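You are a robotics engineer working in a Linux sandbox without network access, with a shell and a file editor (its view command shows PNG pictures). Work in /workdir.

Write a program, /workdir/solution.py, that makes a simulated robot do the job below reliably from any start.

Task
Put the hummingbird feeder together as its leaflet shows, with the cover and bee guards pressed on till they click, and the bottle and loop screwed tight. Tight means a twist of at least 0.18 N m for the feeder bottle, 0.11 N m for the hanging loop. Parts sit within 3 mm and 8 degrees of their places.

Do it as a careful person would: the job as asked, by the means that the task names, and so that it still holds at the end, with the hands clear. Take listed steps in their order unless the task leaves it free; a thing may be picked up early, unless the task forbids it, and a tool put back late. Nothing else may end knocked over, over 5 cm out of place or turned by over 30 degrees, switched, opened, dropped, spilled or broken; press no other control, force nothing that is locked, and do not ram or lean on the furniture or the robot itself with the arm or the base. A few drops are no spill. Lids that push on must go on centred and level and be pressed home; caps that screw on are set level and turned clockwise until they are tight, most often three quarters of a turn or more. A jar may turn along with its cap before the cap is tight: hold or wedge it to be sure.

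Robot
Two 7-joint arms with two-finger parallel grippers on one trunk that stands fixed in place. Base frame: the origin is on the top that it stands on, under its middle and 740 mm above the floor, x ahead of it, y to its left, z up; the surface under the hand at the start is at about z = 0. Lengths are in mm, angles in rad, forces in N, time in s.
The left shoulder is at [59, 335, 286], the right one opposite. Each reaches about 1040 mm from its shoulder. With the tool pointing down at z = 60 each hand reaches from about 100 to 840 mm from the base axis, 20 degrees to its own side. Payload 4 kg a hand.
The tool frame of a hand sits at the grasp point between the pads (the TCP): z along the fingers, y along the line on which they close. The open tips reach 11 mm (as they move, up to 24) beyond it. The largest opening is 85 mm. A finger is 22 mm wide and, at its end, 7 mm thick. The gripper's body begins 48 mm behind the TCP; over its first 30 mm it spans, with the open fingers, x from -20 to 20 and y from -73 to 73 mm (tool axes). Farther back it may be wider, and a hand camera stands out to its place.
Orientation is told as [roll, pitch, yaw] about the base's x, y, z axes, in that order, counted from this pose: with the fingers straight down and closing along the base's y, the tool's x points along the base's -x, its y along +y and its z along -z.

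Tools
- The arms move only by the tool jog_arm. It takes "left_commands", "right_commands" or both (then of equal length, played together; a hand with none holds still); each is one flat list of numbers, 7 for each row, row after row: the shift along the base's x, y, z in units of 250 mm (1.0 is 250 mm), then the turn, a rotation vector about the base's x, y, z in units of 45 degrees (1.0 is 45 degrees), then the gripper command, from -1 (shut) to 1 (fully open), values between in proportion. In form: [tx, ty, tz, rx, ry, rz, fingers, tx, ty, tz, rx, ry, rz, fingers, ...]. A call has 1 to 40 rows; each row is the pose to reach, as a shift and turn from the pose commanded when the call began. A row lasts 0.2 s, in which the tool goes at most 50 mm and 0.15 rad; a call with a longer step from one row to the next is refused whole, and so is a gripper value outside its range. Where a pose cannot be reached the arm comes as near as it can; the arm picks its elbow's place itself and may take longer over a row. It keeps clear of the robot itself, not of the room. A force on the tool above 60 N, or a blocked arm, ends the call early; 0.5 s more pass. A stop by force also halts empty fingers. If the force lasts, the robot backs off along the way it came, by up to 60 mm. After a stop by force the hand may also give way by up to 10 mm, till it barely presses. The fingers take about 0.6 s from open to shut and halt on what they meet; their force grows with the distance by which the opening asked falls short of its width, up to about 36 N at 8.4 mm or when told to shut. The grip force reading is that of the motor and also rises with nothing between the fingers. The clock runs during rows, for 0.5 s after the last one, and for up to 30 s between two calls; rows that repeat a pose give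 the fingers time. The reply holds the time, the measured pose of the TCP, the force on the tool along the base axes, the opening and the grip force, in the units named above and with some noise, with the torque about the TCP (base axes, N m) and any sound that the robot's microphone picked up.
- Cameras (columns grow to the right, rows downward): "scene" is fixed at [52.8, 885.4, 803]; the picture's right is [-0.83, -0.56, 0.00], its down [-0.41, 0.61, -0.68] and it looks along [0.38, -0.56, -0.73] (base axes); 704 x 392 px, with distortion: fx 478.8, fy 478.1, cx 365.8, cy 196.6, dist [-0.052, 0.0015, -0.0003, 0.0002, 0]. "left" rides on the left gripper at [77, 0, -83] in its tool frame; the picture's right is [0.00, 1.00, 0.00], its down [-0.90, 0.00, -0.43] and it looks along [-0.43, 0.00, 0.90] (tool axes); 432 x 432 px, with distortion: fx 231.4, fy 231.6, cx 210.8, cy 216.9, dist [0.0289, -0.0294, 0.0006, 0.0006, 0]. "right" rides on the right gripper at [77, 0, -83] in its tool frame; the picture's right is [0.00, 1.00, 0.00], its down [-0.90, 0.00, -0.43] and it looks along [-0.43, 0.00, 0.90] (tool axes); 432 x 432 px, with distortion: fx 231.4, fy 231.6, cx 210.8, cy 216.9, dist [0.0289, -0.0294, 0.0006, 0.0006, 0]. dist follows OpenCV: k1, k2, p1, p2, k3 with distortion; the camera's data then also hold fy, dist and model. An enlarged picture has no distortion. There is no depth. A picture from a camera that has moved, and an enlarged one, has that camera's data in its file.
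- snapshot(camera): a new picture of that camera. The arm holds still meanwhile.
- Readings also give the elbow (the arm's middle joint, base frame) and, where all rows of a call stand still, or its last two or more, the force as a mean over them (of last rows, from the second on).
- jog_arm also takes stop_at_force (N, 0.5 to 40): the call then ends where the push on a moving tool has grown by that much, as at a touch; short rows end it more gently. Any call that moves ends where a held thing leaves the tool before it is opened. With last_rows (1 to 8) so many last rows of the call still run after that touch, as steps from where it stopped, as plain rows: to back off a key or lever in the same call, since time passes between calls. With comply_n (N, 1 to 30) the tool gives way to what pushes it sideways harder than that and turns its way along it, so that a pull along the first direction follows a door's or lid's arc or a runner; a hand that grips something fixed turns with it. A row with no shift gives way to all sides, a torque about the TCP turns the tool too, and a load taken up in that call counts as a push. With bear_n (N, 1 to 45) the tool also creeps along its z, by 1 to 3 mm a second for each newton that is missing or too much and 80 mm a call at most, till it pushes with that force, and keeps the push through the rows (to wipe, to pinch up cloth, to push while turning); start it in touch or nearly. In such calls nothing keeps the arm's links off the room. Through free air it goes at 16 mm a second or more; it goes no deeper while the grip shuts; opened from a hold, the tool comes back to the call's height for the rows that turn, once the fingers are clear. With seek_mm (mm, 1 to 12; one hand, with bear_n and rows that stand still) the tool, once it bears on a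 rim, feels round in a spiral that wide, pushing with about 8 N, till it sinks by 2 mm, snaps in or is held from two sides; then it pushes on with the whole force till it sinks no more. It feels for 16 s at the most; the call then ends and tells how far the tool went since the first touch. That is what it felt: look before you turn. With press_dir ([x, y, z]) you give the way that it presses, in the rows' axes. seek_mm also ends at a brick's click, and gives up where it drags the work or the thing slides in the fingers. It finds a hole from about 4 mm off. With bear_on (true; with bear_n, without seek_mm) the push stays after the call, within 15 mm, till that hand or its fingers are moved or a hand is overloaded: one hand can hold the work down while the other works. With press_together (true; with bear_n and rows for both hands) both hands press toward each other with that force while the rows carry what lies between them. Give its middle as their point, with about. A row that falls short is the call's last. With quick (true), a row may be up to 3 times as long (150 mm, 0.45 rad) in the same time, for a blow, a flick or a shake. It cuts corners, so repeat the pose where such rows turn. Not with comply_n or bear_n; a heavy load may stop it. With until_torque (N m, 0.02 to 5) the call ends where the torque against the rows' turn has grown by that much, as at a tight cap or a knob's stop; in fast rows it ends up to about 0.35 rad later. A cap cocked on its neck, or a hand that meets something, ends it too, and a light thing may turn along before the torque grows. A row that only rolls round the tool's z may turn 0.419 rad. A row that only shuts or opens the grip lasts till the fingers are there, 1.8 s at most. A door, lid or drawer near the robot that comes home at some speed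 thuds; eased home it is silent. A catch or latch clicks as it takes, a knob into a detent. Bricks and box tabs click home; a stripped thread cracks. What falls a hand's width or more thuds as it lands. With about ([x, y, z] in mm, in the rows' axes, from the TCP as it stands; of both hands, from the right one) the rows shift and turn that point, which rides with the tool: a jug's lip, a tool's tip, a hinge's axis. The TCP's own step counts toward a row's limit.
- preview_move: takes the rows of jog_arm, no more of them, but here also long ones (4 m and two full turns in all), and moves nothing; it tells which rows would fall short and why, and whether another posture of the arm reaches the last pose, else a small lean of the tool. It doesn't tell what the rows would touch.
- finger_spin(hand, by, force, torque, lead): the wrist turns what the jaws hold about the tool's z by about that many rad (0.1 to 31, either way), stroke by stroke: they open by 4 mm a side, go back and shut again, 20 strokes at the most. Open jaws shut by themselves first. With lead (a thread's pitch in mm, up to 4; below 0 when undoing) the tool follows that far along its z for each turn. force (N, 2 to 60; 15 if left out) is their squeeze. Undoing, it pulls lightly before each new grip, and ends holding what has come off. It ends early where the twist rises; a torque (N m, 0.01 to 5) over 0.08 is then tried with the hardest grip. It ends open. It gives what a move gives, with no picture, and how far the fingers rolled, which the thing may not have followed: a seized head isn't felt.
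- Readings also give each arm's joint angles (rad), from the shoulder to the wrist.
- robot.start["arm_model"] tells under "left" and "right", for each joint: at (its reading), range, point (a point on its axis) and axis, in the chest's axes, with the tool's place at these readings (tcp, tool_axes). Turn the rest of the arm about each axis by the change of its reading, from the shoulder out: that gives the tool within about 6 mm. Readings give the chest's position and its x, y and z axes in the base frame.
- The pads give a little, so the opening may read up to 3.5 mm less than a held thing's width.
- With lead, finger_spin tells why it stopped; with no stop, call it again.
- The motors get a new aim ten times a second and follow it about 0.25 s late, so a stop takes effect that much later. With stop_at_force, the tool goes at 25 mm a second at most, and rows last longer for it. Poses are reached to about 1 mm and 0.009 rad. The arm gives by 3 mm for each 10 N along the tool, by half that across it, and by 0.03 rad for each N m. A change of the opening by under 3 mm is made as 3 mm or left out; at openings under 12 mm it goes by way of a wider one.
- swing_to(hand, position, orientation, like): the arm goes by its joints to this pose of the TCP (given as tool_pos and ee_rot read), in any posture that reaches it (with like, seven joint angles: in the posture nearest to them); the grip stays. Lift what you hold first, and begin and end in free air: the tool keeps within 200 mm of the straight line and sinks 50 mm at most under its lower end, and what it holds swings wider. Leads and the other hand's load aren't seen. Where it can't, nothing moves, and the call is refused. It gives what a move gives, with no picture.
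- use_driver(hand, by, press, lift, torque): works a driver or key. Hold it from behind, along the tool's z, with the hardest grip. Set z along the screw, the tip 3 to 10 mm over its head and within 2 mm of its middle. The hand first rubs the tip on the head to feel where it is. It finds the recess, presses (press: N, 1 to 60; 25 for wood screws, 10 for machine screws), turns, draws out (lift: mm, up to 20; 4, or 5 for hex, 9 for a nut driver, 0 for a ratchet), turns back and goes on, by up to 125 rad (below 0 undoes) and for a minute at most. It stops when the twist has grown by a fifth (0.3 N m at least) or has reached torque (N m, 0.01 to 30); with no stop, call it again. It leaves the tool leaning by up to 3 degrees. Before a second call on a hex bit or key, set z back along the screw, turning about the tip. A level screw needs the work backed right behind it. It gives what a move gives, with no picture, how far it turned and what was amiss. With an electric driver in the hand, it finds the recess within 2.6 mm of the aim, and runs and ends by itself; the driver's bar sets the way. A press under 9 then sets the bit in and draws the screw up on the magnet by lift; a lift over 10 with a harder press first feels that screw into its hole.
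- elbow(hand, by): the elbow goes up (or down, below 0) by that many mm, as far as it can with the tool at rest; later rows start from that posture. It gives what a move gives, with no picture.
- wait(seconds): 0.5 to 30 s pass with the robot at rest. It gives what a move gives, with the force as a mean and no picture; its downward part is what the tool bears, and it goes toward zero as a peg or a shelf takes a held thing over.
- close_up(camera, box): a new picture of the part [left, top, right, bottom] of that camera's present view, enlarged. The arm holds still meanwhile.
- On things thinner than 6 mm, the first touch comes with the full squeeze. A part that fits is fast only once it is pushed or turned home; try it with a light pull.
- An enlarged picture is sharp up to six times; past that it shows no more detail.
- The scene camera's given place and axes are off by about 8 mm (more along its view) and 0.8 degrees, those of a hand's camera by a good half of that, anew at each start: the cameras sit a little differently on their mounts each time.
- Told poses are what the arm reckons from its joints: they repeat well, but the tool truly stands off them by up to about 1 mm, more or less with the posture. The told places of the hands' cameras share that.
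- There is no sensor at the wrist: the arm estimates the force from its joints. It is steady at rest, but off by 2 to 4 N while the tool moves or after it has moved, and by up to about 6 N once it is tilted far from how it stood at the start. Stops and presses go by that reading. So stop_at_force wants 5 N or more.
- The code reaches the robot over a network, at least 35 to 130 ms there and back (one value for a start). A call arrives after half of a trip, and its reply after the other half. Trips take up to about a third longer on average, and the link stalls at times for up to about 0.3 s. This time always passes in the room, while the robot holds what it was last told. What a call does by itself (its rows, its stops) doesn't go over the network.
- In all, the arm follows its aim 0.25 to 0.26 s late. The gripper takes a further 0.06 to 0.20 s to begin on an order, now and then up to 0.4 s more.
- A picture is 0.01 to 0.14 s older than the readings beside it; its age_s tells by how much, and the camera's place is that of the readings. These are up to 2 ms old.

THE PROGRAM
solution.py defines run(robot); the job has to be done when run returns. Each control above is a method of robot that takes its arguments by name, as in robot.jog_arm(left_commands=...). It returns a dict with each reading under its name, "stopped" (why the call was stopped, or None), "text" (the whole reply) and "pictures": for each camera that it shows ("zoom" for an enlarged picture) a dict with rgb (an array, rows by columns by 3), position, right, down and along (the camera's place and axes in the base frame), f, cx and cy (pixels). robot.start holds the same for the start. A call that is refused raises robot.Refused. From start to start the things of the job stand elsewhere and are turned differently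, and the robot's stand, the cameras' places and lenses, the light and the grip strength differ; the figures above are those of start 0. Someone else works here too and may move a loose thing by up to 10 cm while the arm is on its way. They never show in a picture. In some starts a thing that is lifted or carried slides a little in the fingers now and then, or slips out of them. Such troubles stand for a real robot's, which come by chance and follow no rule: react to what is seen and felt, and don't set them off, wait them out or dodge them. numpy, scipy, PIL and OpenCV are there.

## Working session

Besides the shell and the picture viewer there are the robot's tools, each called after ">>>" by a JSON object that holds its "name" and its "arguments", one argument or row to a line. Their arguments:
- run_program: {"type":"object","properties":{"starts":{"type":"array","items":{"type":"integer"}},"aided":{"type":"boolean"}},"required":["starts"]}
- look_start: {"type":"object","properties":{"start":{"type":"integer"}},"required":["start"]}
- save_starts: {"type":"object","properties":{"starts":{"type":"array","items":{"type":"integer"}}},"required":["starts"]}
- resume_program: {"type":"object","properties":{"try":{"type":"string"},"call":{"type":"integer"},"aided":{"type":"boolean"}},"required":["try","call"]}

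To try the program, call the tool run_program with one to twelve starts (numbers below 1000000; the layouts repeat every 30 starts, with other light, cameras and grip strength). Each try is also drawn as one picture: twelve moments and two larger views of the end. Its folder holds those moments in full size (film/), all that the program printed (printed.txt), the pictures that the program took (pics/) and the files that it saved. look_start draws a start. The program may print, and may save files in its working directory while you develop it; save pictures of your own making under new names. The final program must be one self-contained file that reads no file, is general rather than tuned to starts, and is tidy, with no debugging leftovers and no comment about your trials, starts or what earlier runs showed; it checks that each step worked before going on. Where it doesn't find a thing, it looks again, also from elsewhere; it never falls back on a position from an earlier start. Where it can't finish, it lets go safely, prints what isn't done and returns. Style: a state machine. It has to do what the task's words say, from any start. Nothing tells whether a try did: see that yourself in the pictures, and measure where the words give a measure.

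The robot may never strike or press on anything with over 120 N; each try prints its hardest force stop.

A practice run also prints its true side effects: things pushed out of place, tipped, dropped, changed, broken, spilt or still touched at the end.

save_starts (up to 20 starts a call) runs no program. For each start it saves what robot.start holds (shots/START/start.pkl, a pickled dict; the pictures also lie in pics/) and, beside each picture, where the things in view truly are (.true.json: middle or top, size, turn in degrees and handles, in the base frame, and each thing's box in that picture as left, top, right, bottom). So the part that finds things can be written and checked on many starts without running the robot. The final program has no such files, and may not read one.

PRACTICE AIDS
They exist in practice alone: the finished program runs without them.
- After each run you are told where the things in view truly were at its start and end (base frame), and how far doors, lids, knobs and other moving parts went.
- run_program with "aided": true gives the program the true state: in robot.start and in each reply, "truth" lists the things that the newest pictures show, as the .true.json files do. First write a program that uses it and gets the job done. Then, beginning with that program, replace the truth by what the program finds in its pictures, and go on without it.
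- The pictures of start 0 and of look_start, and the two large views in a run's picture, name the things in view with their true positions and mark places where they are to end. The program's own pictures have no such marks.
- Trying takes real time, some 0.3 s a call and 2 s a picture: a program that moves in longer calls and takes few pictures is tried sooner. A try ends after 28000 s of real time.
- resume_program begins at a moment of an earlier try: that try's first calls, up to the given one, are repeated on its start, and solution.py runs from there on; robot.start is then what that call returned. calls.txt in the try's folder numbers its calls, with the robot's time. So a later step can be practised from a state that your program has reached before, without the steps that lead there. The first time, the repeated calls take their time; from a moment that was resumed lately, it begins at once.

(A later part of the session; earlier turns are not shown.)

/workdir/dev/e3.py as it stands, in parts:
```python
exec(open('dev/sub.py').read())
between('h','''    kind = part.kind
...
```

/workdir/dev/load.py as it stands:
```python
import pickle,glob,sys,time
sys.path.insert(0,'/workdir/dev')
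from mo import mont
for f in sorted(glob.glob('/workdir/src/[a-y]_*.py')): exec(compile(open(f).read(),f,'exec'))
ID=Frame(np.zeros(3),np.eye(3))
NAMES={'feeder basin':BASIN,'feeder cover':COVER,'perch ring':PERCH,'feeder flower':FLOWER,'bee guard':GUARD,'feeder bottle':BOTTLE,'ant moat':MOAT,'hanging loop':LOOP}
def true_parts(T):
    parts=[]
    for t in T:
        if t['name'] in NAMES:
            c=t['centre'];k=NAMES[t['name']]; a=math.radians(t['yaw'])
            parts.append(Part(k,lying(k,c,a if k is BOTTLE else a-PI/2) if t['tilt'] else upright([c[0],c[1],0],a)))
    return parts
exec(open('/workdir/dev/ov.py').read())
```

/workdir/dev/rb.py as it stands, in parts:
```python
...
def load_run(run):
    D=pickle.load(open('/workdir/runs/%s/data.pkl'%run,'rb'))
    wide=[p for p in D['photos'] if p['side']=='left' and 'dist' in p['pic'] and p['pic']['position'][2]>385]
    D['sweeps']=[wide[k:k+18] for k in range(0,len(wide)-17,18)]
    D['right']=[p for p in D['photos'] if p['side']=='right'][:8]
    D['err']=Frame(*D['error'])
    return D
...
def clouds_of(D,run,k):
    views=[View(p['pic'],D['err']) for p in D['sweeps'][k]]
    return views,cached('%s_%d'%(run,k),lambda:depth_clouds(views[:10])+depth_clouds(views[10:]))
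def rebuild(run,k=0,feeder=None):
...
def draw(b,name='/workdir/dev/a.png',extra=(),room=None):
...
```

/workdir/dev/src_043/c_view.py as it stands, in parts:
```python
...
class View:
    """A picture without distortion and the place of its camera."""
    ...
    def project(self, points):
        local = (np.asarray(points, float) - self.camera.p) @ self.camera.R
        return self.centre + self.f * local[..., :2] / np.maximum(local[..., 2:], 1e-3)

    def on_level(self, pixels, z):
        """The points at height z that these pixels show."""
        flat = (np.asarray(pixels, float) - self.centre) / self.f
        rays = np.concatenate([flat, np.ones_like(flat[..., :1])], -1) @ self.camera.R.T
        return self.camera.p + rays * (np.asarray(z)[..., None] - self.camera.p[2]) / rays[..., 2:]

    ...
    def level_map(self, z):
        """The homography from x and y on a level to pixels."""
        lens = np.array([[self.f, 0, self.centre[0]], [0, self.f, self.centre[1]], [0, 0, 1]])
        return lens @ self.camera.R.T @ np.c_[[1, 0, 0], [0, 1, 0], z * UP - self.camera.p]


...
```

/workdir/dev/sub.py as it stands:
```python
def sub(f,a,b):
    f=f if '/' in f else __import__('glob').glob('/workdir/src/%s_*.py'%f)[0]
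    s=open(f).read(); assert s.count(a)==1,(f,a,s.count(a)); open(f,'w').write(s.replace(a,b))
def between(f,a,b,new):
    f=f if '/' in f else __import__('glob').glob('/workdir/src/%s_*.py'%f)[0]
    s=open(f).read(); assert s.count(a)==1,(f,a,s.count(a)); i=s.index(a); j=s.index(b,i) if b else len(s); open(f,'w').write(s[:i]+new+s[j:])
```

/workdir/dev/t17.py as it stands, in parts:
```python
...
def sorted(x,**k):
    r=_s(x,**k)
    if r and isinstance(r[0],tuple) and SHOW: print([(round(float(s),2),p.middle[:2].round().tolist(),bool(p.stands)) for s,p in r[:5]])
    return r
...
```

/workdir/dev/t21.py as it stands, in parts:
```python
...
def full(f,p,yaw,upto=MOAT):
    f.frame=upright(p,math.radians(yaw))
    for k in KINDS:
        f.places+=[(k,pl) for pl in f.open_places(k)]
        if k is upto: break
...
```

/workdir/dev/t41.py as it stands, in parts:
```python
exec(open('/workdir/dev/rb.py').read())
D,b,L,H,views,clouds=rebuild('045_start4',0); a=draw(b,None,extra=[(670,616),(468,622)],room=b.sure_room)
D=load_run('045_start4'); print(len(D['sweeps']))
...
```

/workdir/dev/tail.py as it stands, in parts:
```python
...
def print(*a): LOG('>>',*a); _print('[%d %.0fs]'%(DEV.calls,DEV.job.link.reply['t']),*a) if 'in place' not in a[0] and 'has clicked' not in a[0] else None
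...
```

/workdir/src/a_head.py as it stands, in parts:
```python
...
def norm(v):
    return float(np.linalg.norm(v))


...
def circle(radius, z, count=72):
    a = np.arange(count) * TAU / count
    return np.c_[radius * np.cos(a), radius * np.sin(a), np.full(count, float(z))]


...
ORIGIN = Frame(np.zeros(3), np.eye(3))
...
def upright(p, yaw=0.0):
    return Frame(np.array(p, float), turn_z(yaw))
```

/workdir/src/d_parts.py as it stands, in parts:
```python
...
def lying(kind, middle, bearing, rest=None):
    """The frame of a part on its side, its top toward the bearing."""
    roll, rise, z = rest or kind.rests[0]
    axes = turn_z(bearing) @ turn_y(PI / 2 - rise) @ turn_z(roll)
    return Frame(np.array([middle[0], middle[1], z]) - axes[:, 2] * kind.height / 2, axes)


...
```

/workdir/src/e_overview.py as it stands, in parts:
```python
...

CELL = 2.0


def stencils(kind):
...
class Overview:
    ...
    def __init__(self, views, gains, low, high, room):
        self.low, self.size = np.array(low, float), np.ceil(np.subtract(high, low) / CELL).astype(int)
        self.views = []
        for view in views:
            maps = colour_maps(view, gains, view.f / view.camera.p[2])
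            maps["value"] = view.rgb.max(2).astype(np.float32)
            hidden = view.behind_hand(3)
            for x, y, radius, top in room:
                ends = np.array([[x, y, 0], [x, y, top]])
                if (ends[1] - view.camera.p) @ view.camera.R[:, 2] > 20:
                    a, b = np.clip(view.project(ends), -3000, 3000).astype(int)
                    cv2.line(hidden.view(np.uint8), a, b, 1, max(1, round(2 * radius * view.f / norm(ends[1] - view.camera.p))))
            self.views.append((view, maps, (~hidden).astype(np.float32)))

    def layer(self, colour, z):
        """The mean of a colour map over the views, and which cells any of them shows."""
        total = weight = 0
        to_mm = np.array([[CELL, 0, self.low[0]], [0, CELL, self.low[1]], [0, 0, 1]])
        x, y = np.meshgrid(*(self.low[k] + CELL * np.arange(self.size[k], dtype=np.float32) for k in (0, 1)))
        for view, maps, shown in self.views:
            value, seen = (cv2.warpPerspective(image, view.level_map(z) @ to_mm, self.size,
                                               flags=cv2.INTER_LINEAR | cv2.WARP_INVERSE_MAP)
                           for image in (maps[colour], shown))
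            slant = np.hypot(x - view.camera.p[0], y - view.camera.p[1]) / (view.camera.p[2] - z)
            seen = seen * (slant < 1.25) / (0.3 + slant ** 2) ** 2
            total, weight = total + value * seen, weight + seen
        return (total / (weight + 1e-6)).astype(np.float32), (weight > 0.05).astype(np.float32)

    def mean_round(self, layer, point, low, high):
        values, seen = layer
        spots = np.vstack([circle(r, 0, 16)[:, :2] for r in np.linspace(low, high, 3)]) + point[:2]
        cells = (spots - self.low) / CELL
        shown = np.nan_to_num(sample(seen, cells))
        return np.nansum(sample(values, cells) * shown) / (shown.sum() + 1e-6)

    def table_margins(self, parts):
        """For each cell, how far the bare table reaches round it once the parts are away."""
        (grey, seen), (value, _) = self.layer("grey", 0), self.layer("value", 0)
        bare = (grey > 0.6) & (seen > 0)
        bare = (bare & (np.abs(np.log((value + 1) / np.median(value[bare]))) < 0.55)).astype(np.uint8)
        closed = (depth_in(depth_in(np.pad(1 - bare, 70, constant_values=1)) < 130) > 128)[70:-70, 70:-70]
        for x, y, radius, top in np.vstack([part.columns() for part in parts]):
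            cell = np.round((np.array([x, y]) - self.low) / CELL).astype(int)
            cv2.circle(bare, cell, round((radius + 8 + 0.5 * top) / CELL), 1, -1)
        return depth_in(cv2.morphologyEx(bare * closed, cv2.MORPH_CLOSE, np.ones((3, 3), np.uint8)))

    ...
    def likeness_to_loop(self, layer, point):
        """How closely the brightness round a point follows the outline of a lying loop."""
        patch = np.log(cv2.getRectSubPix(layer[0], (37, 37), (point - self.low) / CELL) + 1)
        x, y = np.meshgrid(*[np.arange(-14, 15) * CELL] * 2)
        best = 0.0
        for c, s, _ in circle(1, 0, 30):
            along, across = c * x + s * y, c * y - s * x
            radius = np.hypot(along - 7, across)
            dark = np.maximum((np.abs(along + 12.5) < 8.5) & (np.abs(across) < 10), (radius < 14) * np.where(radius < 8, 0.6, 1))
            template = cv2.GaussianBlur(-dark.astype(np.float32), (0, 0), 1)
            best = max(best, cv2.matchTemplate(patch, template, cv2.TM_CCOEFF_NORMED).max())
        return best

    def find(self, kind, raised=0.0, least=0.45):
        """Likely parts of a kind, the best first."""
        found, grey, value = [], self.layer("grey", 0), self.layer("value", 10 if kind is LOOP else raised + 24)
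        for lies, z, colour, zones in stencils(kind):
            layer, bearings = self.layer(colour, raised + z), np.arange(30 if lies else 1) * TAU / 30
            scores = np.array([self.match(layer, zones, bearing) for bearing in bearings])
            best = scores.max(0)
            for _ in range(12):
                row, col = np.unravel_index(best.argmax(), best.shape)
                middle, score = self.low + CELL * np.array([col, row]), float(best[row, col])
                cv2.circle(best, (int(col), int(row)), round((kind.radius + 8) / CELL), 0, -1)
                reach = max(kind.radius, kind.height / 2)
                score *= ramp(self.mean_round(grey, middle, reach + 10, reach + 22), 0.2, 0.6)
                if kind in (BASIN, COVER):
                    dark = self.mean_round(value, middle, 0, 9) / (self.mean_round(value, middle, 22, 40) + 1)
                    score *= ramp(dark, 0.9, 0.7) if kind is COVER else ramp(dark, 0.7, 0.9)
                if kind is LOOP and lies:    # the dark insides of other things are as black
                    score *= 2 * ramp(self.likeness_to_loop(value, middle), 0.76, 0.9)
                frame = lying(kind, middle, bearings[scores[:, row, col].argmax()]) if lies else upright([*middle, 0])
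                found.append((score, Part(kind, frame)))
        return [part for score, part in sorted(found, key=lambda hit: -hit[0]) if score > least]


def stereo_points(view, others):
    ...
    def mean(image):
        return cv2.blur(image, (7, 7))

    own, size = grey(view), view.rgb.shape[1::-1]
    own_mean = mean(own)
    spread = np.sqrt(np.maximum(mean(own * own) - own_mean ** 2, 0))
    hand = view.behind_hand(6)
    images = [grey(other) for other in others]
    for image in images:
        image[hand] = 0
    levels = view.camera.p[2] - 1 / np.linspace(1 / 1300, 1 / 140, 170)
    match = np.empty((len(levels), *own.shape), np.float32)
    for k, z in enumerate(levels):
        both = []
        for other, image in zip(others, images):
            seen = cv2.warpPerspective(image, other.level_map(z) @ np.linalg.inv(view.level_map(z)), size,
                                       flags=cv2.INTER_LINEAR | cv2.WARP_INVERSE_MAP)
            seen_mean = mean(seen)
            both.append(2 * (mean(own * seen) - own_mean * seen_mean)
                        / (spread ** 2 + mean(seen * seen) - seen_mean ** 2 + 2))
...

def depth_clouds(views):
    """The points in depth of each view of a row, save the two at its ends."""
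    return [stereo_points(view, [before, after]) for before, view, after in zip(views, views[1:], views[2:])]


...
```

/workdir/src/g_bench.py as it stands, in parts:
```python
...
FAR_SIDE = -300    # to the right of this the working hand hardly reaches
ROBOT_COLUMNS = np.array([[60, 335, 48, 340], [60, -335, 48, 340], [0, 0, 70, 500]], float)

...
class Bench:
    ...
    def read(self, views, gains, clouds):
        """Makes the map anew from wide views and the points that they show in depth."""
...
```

View /workdir/dev/a.png

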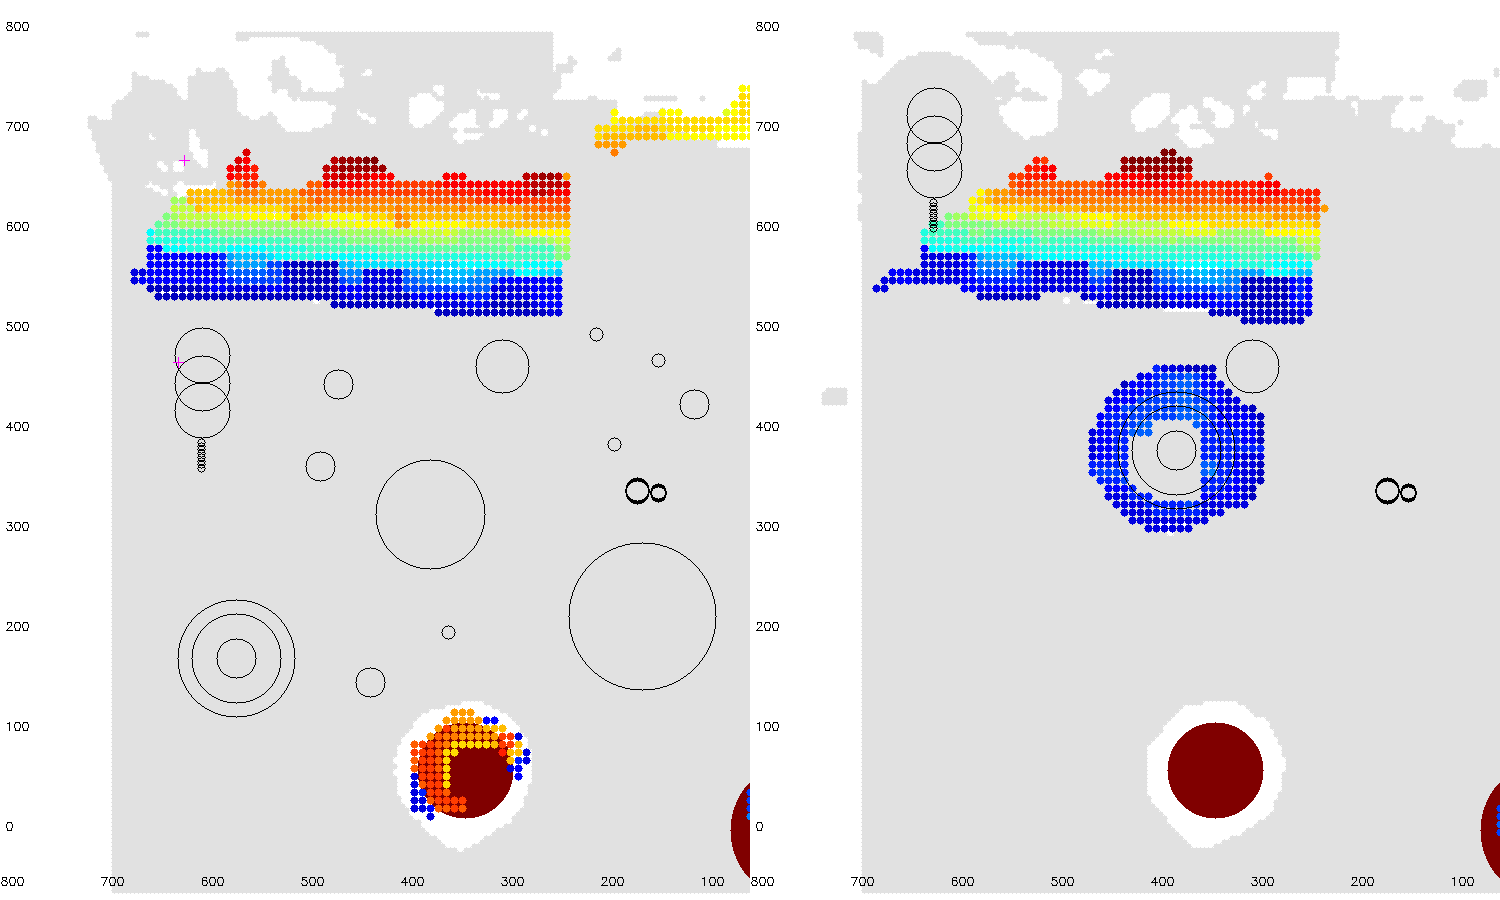

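```bash
cd /workdir && grep -n "^>>\|map hanging\|located hanging\|preview" runs/045_start16/log.txt | head -30 | cut -c1-220; cat > dev/t42.py <<'E'
exec(open('/workdir/dev/rb.py').read())
D,b,L,H,views,clouds=rebuild('045_start16',0); a=draw(b,None,room=b.room)
vs=sorted(views,key=lambda v:norm(v.camera.p[:2]-[58,95]))[:2]
ims=[cv2.resize(v.rgb[...,::-1],(450,450)) for v in vs]
cv2.imwrite('/workdir/dev/a.png',np.hstack([a[:,300:1000],np.vstack(ims)]))
E
python3 dev/t42.py
```

```text
46:   map hanging loop [50. 92. 10.] lying 0
93:   map hanging loop [56. 94. 10.] lying 0
141:>> the basin is in place
181:>> the cover has clicked
188:>> the cover is in place
202:>> fetch: the fingers did not get a good hold of the perch ring
210:>> fetch: the perch ring is not where it was
246:   map hanging loop [56. 94. 10.] lying 0
278:>> the perch ring is in place
309:>> the flower is in place
340:>> the flower is in place
380:>> the flower is in place
411:>> the flower is in place
447:>> the bee guard has clicked
454:>> the bee guard is in place
490:>> the bee guard has clicked
497:>> the bee guard is in place
524:>> the bee guard has clicked
531:>> the bee guard is in place
558:>> the bee guard has clicked
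565:>> the bee guard is in place
669:>> the bottle is tight at 0.35 N m
684:>> the bottle is in place
724:>> the ant moat is in place
727:>> fetch: the left hand finds no clear pose within reach
731:>> fetch: the left hand finds no clear pose within reach
754:   map hanging loop [ 366. -382.   21.] 
762:>> fetch: the hanging loop is not where it was
785:   map hanging loop [ 364. -384.   21.] 
793:>> fetch: the hanging loop is not where it was
```

View /workdir/dev/a.png

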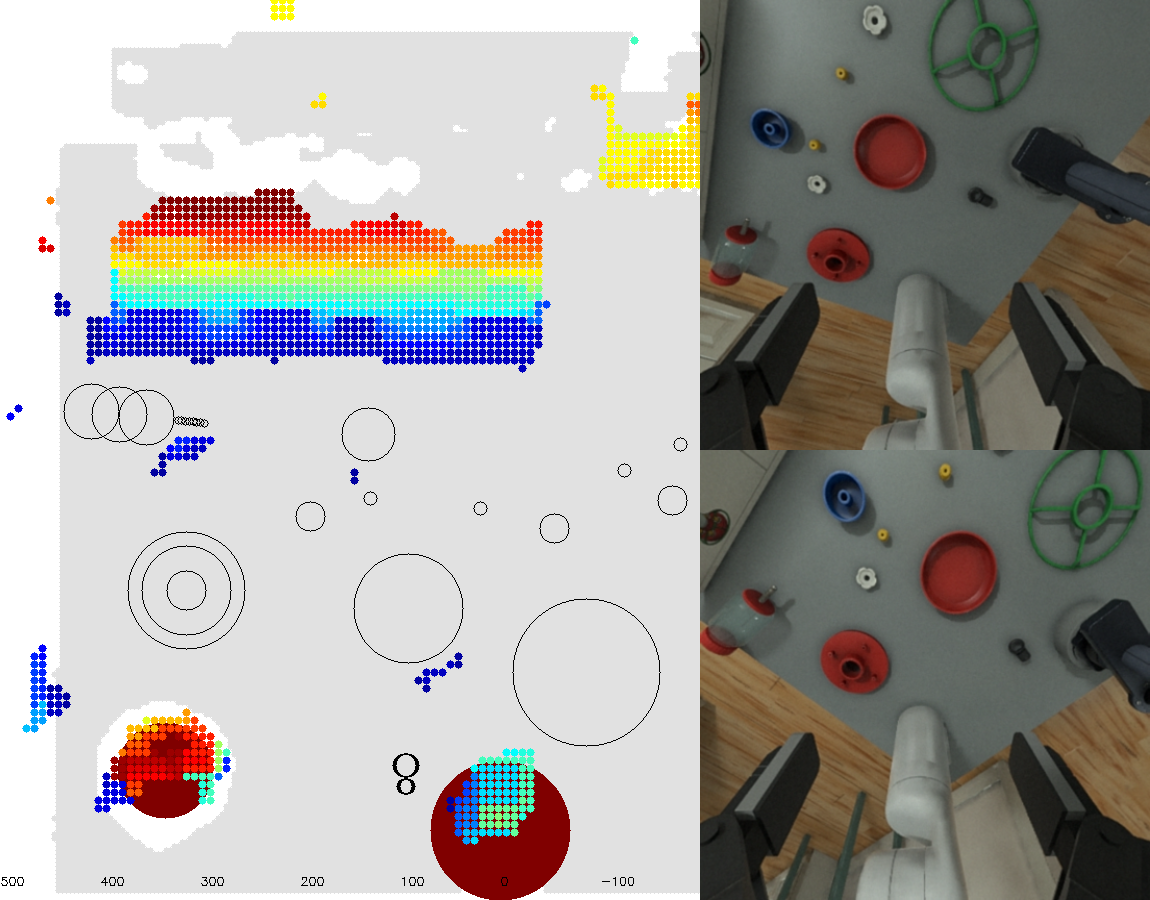

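View /workdir/runs/045_start16/film.png

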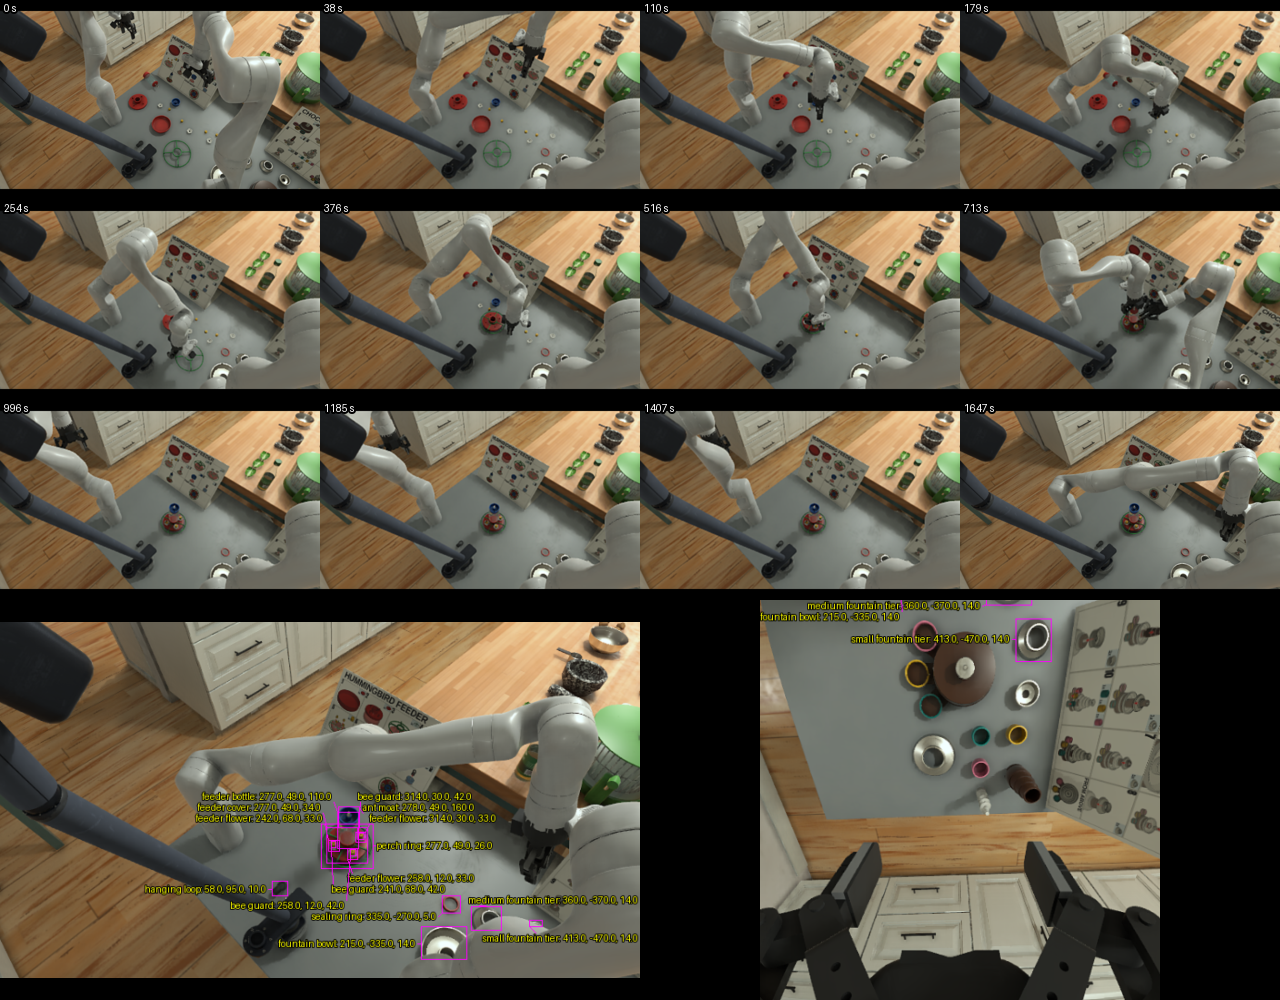

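```bash
cd /workdir && cat > dev/t43.py <<'E'
exec(open('/workdir/dev/rb.py').read())
im=np.full((700,1400,3),255,np.uint8)
for run,col in (('045_start16',(0,0,255)),('045_start4',(255,0,0)),('045_start0',(0,150,0))):
    D=load_run(run); views,clouds=clouds_of(D,run,0)
    P=np.vstack(clouds); P=P[(abs(P[:,1])<130)&(P[:,0]<130)&(P[:,2]>3)]
    for x,y,z in P:
        cv2.circle(im,(int(450+x*1.5),int(680-z*1.5)),1,col,-1); cv2.circle(im,(int(1050+y*1.5),int(680-z*1.5)),1,col,-1)
for v in range(-300,150,50): cv2.putText(im,str(v),(int(450+v*1.5),695),0,.4,(0,0,0)); cv2.putText(im,str(v),(int(1050+v*1.5),695),0,.4,(0,0,0))
for v in range(0,450,50): cv2.putText(im,str(v),(700,int(680-v*1.5)),0,.4,(0,0,0))
cv2.imwrite('/workdir/dev/a.png',im)
D=load_run('045_start16')
v=[View(p['pic'],D['err']) for p in D['sweeps'][0]]
for k in range(10,15): print(v[k].camera.p)
mont_=[cv2.resize(v[k].rgb[...,::-1],(460,460)) for k in (10,11,12)]
cv2.imwrite('/workdir/dev/b.png',np.hstack(mont_))
E
python3 dev/t43.py
```

```text
[202.4  17.3 400.9]
[272.6 112.8 399.7]
[370.8 181.2 400.6]
[362.1 300.1 401.3]
[393.2 415.3 400.3]
```

View /workdir/dev/a.png

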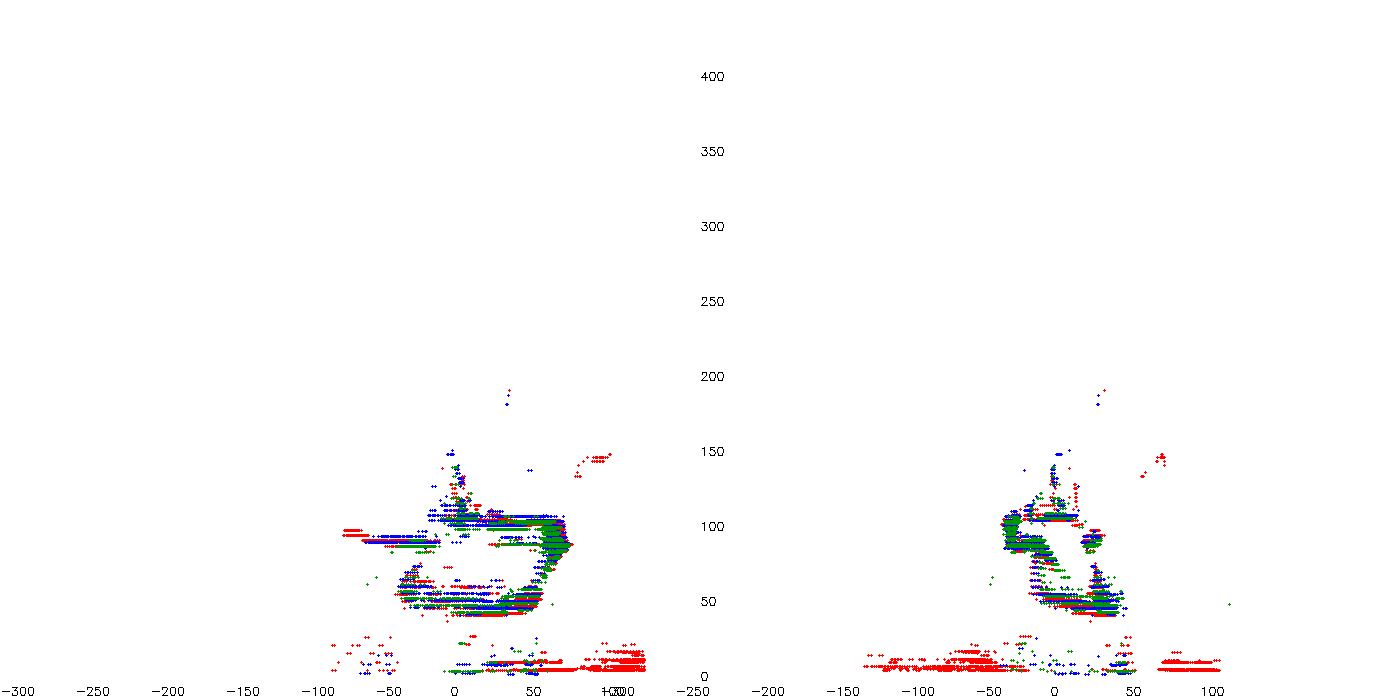

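View /workdir/dev/b.png

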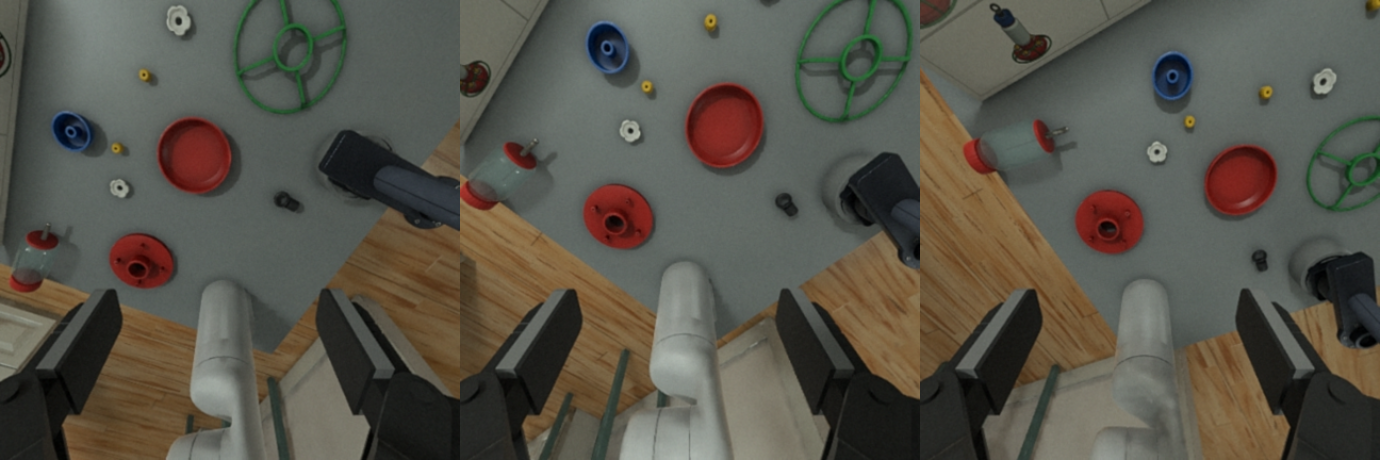

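```bash
cd /workdir && cat > dev/t44.py <<'E'
exec(open('/workdir/dev/rb.py').read())
D=load_run('045_start16')
v=[View(p['pic'],D['err']) for p in D['sweeps'][0]]
pics=[View(D['start']['pictures']['scene'],ORIGIN),v[10],v[11]]
ims=[]
for w in pics:
    s=2 if w is pics[0] else 1.63
    im=cv2.resize(np.clip(w.rgb[...,::-1]*1.8,0,255).astype(np.uint8),None,fx=s,fy=s)
    for (x,y,r,zs) in ((0,0,55,(0,50)),(38,0,42,(110,)),(-22,0,30,(110,200,300,400,500,600))):
        for z in zs:
            for p in w.project(circle(r,z,24)+[x,y,0]): cv2.circle(im,tuple(int(c) for c in np.clip(p*s,-5000,5000)),1,(0,255,0),-1)
    ims.append(im)
cv2.imwrite('/workdir/dev/a.png',np.vstack([ims[0],np.hstack(ims[1:])[:,:1408]]))
E
python3 dev/t44.py
```

```text
(no output)
```

View /workdir/dev/a.png

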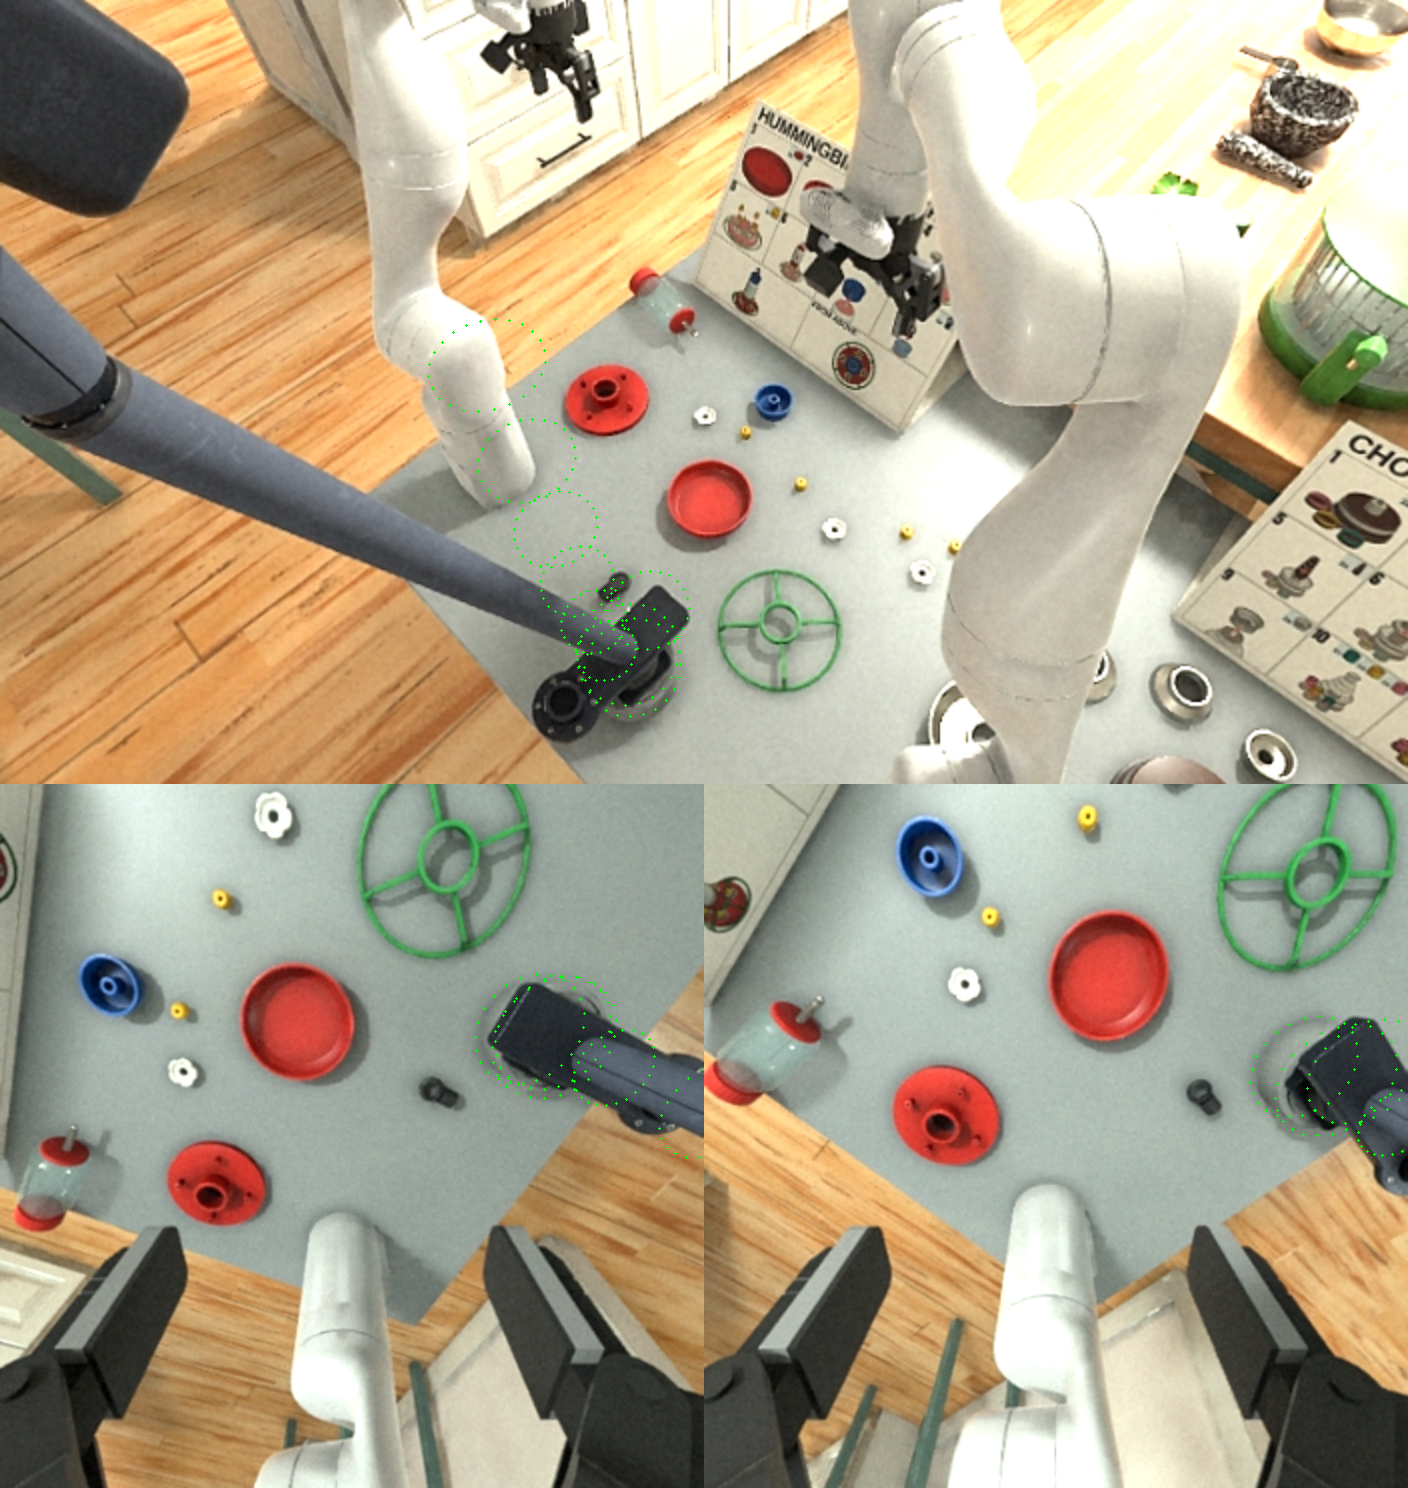

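```bash
cd /workdir && cp -r src dev/src_045 && cat > dev/e1.py <<'E'
exec(open('dev/sub.py').read())
sub('g','''ROBOT_COLUMNS = np.array([[60, 335, 48, 340], [60, -335, 48, 340], [0, 0, 70, 500]], float)''',
'''ROBOT_COLUMNS = np.array([[60, 335, 48, 340], [60, -335, 48, 340],    # the shoulders, and the trunk's foot and mast
                          [0, 0, 56, 60], [38, 0, 44, 115], [-22, 0, 34, 500], [-85, 0, 48, 600]], float)''')
# memory
sub('e','''            maps["value"] = view.rgb.max(2).astype(np.float32)
''','''            maps = {"value": view.rgb.max(2), **{name: np.uint8(255 * shares + 0.5) for name, shares in maps.items()}}
''')
sub('e','''(~hidden).astype(np.float32)))''','''~hidden))''')
sub('e','''            value, seen = (cv2.warpPerspective(image, view.level_map(z) @ to_mm, self.size,
                                               flags=cv2.INTER_LINEAR | cv2.WARP_INVERSE_MAP)
                           for image in (maps[colour], shown))''','''            value, seen = (cv2.warpPerspective(np.float32(image), view.level_map(z) @ to_mm, self.size,
                                               flags=cv2.INTER_LINEAR | cv2.WARP_INVERSE_MAP)
                           for image in (maps[colour] / 255, shown))''')
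sub('e','''np.abs(np.log((value + 1) / np.median(value[bare])))''','''np.abs(np.log((value + DIM) / np.median(value[bare])))''')
sub('e','''(point - self.low) / CELL) + 1)''','''(point - self.low) / CELL) + DIM)''')
sub('e','''(self.mean_round(value, middle, 22, 40) + 1)''','''(self.mean_round(value, middle, 22, 40) + DIM)''')
sub('e','''CELL = 2.0
''','''CELL = 2.0
DIM = 1 / 255    # the least step of brightness
''')
sub('e','''            scores = np.array([self.match(layer, zones, bearing) for bearing in bearings])
            best = scores.max(0)''','''            scores = [self.match(layer, zones, bearing).astype(np.float16) for bearing in bearings]
            best = functools.reduce(np.maximum, scores).astype(np.float32)''')
sub('e','''                frame = lying(kind, middle, bearings[scores[:, row, col].argmax()]) if lies else upright([*middle, 0])
''','''                bearing = bearings[np.argmax([each[row, col] for each in scores])]
                frame = lying(kind, middle, bearing) if lies else upright([*middle, 0])
''')
between('e','''    match = np.empty((len(levels)''','''def depth_clouds''','''    rows, cols = np.nonzero((spread > 4) & (np.abs(own - own_mean) > 2.5) & ~hand)
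    match = np.empty((len(levels), len(rows)), np.float32)
    for k, z in enumerate(levels):
        both = []
        for other, image in zip(others, images):
            seen = cv2.warpPerspective(image, other.level_map(z) @ np.linalg.inv(view.level_map(z)), size,
                                       flags=cv2.INTER_LINEAR | cv2.WARP_INVERSE_MAP)
            seen_mean = mean(seen)
            both.append(2 * (mean(own * seen) - own_mean * seen_mean)
                        / (spread ** 2 + mean(seen * seen) - seen_mean ** 2 + 2))
        match[k] = np.min(both, 0)[rows, cols]
    best, peak = match.max(0), match.argmax(0)
    rival = functools.reduce(np.maximum, (scores * (np.abs(peak - k) > 4) for k, scores in enumerate(match)))
    sure = (best > 0.72) & (rival < best - 0.15)
    return view.on_level(np.c_[cols, rows][sure], levels[peak[sure]])


''')
E
python3 dev/e1.py; cat dev/sub.py; python3 dev/t40.py
```

```text
def sub(f,a,b):
    f=f if '/' in f else __import__('glob').glob('/workdir/src/%s_*.py'%f)[0]
    s=open(f).read(); assert s.count(a)==1,(f,a,s.count(a)); open(f,'w').write(s.replace(a,b))
def between(f,a,b,new):
    f=f if '/' in f else __import__('glob').glob('/workdir/src/%s_*.py'%f)[0]
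    s=open(f).read(); assert s.count(a)==1,(f,a,s.count(a)); i=s.index(a); j=s.index(b,i) if b else len(s); open(f,'w').write(s[:i]+new+s[j:])
start 117 MB 0s
far 239 MB 8s
clouds [20225, 21972, 19187, 18125, 12464, 12029, 6192, 8201, 10445, 8749, 9156, 10310, 13718, 11639] 239 MB 25s
read 239 MB 38s
basin [232. 220.  12.]
cover [192.  350.   16.5]
perch ring [202.  66.  12.]
flower [ 96. 186.   5.]
flower [462.  50.   5.]
flower [ 376. -252.    5.]
flower [342. 146.   5.]
bee guard [286. 348.   7.]
bee guard [334. 304.   7.]
bee guard [318. 214.   7.]
bee guard [278. -80.   7.]
bottle [346. 494.  28.]
ant moat [412. 364.  11.]
hanging loop [216. 476.  10.]
photos 267 MB 39s
mount 0.11973987147093311 269 MB 40s
clouds [19401, 21810, 19159, 18800, 12525, 12452, 6284, 7915, 12145, 11568, 12826, 12087, 15459, 14081] 355 MB 57s
read 360 MB 70s
basin [232. 216.  12.]
cover [194.  348.   16.5]
perch ring [204.  62.  12.]
flower [ 96. 182.   5.]
flower [346. 140.   5.]
flower [360.  46.   5.]
flower [460.  56.   5.]
bee guard [336. 302.   7.]
bee guard [320. 212.   7.]
bee guard [290. 348.   7.]
bee guard [278. -76.   7.]
bottle [344. 496.  28.]
ant moat [414. 364.  11.]
hanging loop [220. 478.  10.]
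site [340. 166.   0.] 360 MB 71s
```

```bash
cd /workdir && cat > dev/e1.py <<'E'
exec(open('dev/sub.py').read())
sub('e','''    match = np.empty((len(levels), len(rows)), np.float32)
    for k, z in enumerate(levels):''','''    match, best, peak = [], -1.0, 0
    for k, z in enumerate(levels):''')
sub('e','''        match[k] = np.min(both, 0)[rows, cols]
    best, peak = match.max(0), match.argmax(0)
''','''        scores = np.minimum(*both)[rows, cols]
        best, peak = np.maximum(best, scores), np.where(scores > best, k, peak)
        match.append(scores.astype(np.float16))
''')
sub('e','maps[colour] / 255, shown','maps[colour] * np.float32(DIM), shown')
E
python3 dev/e1.py;  python3 dev/t40.py | grep MB; sed -n '/def study/,/def calibrate/p' src/i_eye.py
```

```text
start 117 MB 0s
far 155 MB 8s
clouds [20224, 21972, 19189, 18124, 12462, 12029, 6192, 8202, 10444, 8749, 9157, 10310, 13718, 11633] 164 MB 26s
read 222 MB 39s
photos 267 MB 40s
mount 0.11973987147093311 272 MB 40s
clouds [19401, 21809, 19159, 18800, 12524, 12450, 6284, 7914, 12146, 11569, 12824, 12087, 15459, 14080] 303 MB 57s
read 358 MB 70s
site [340. 166.   0.] 358 MB 70s
    def study(self, pictures):
        """Hands the bench the views of a sweep, with the points that they show in depth."""
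        views = [View(picture, self.mount_error) for picture in pictures]
        clouds = depth_clouds(views[:len(FAR_STATIONS)]) + depth_clouds(views[len(FAR_STATIONS):])
        self.hand.bench.read(views, self.gains, clouds)

    def calibrate(self, guard):
```

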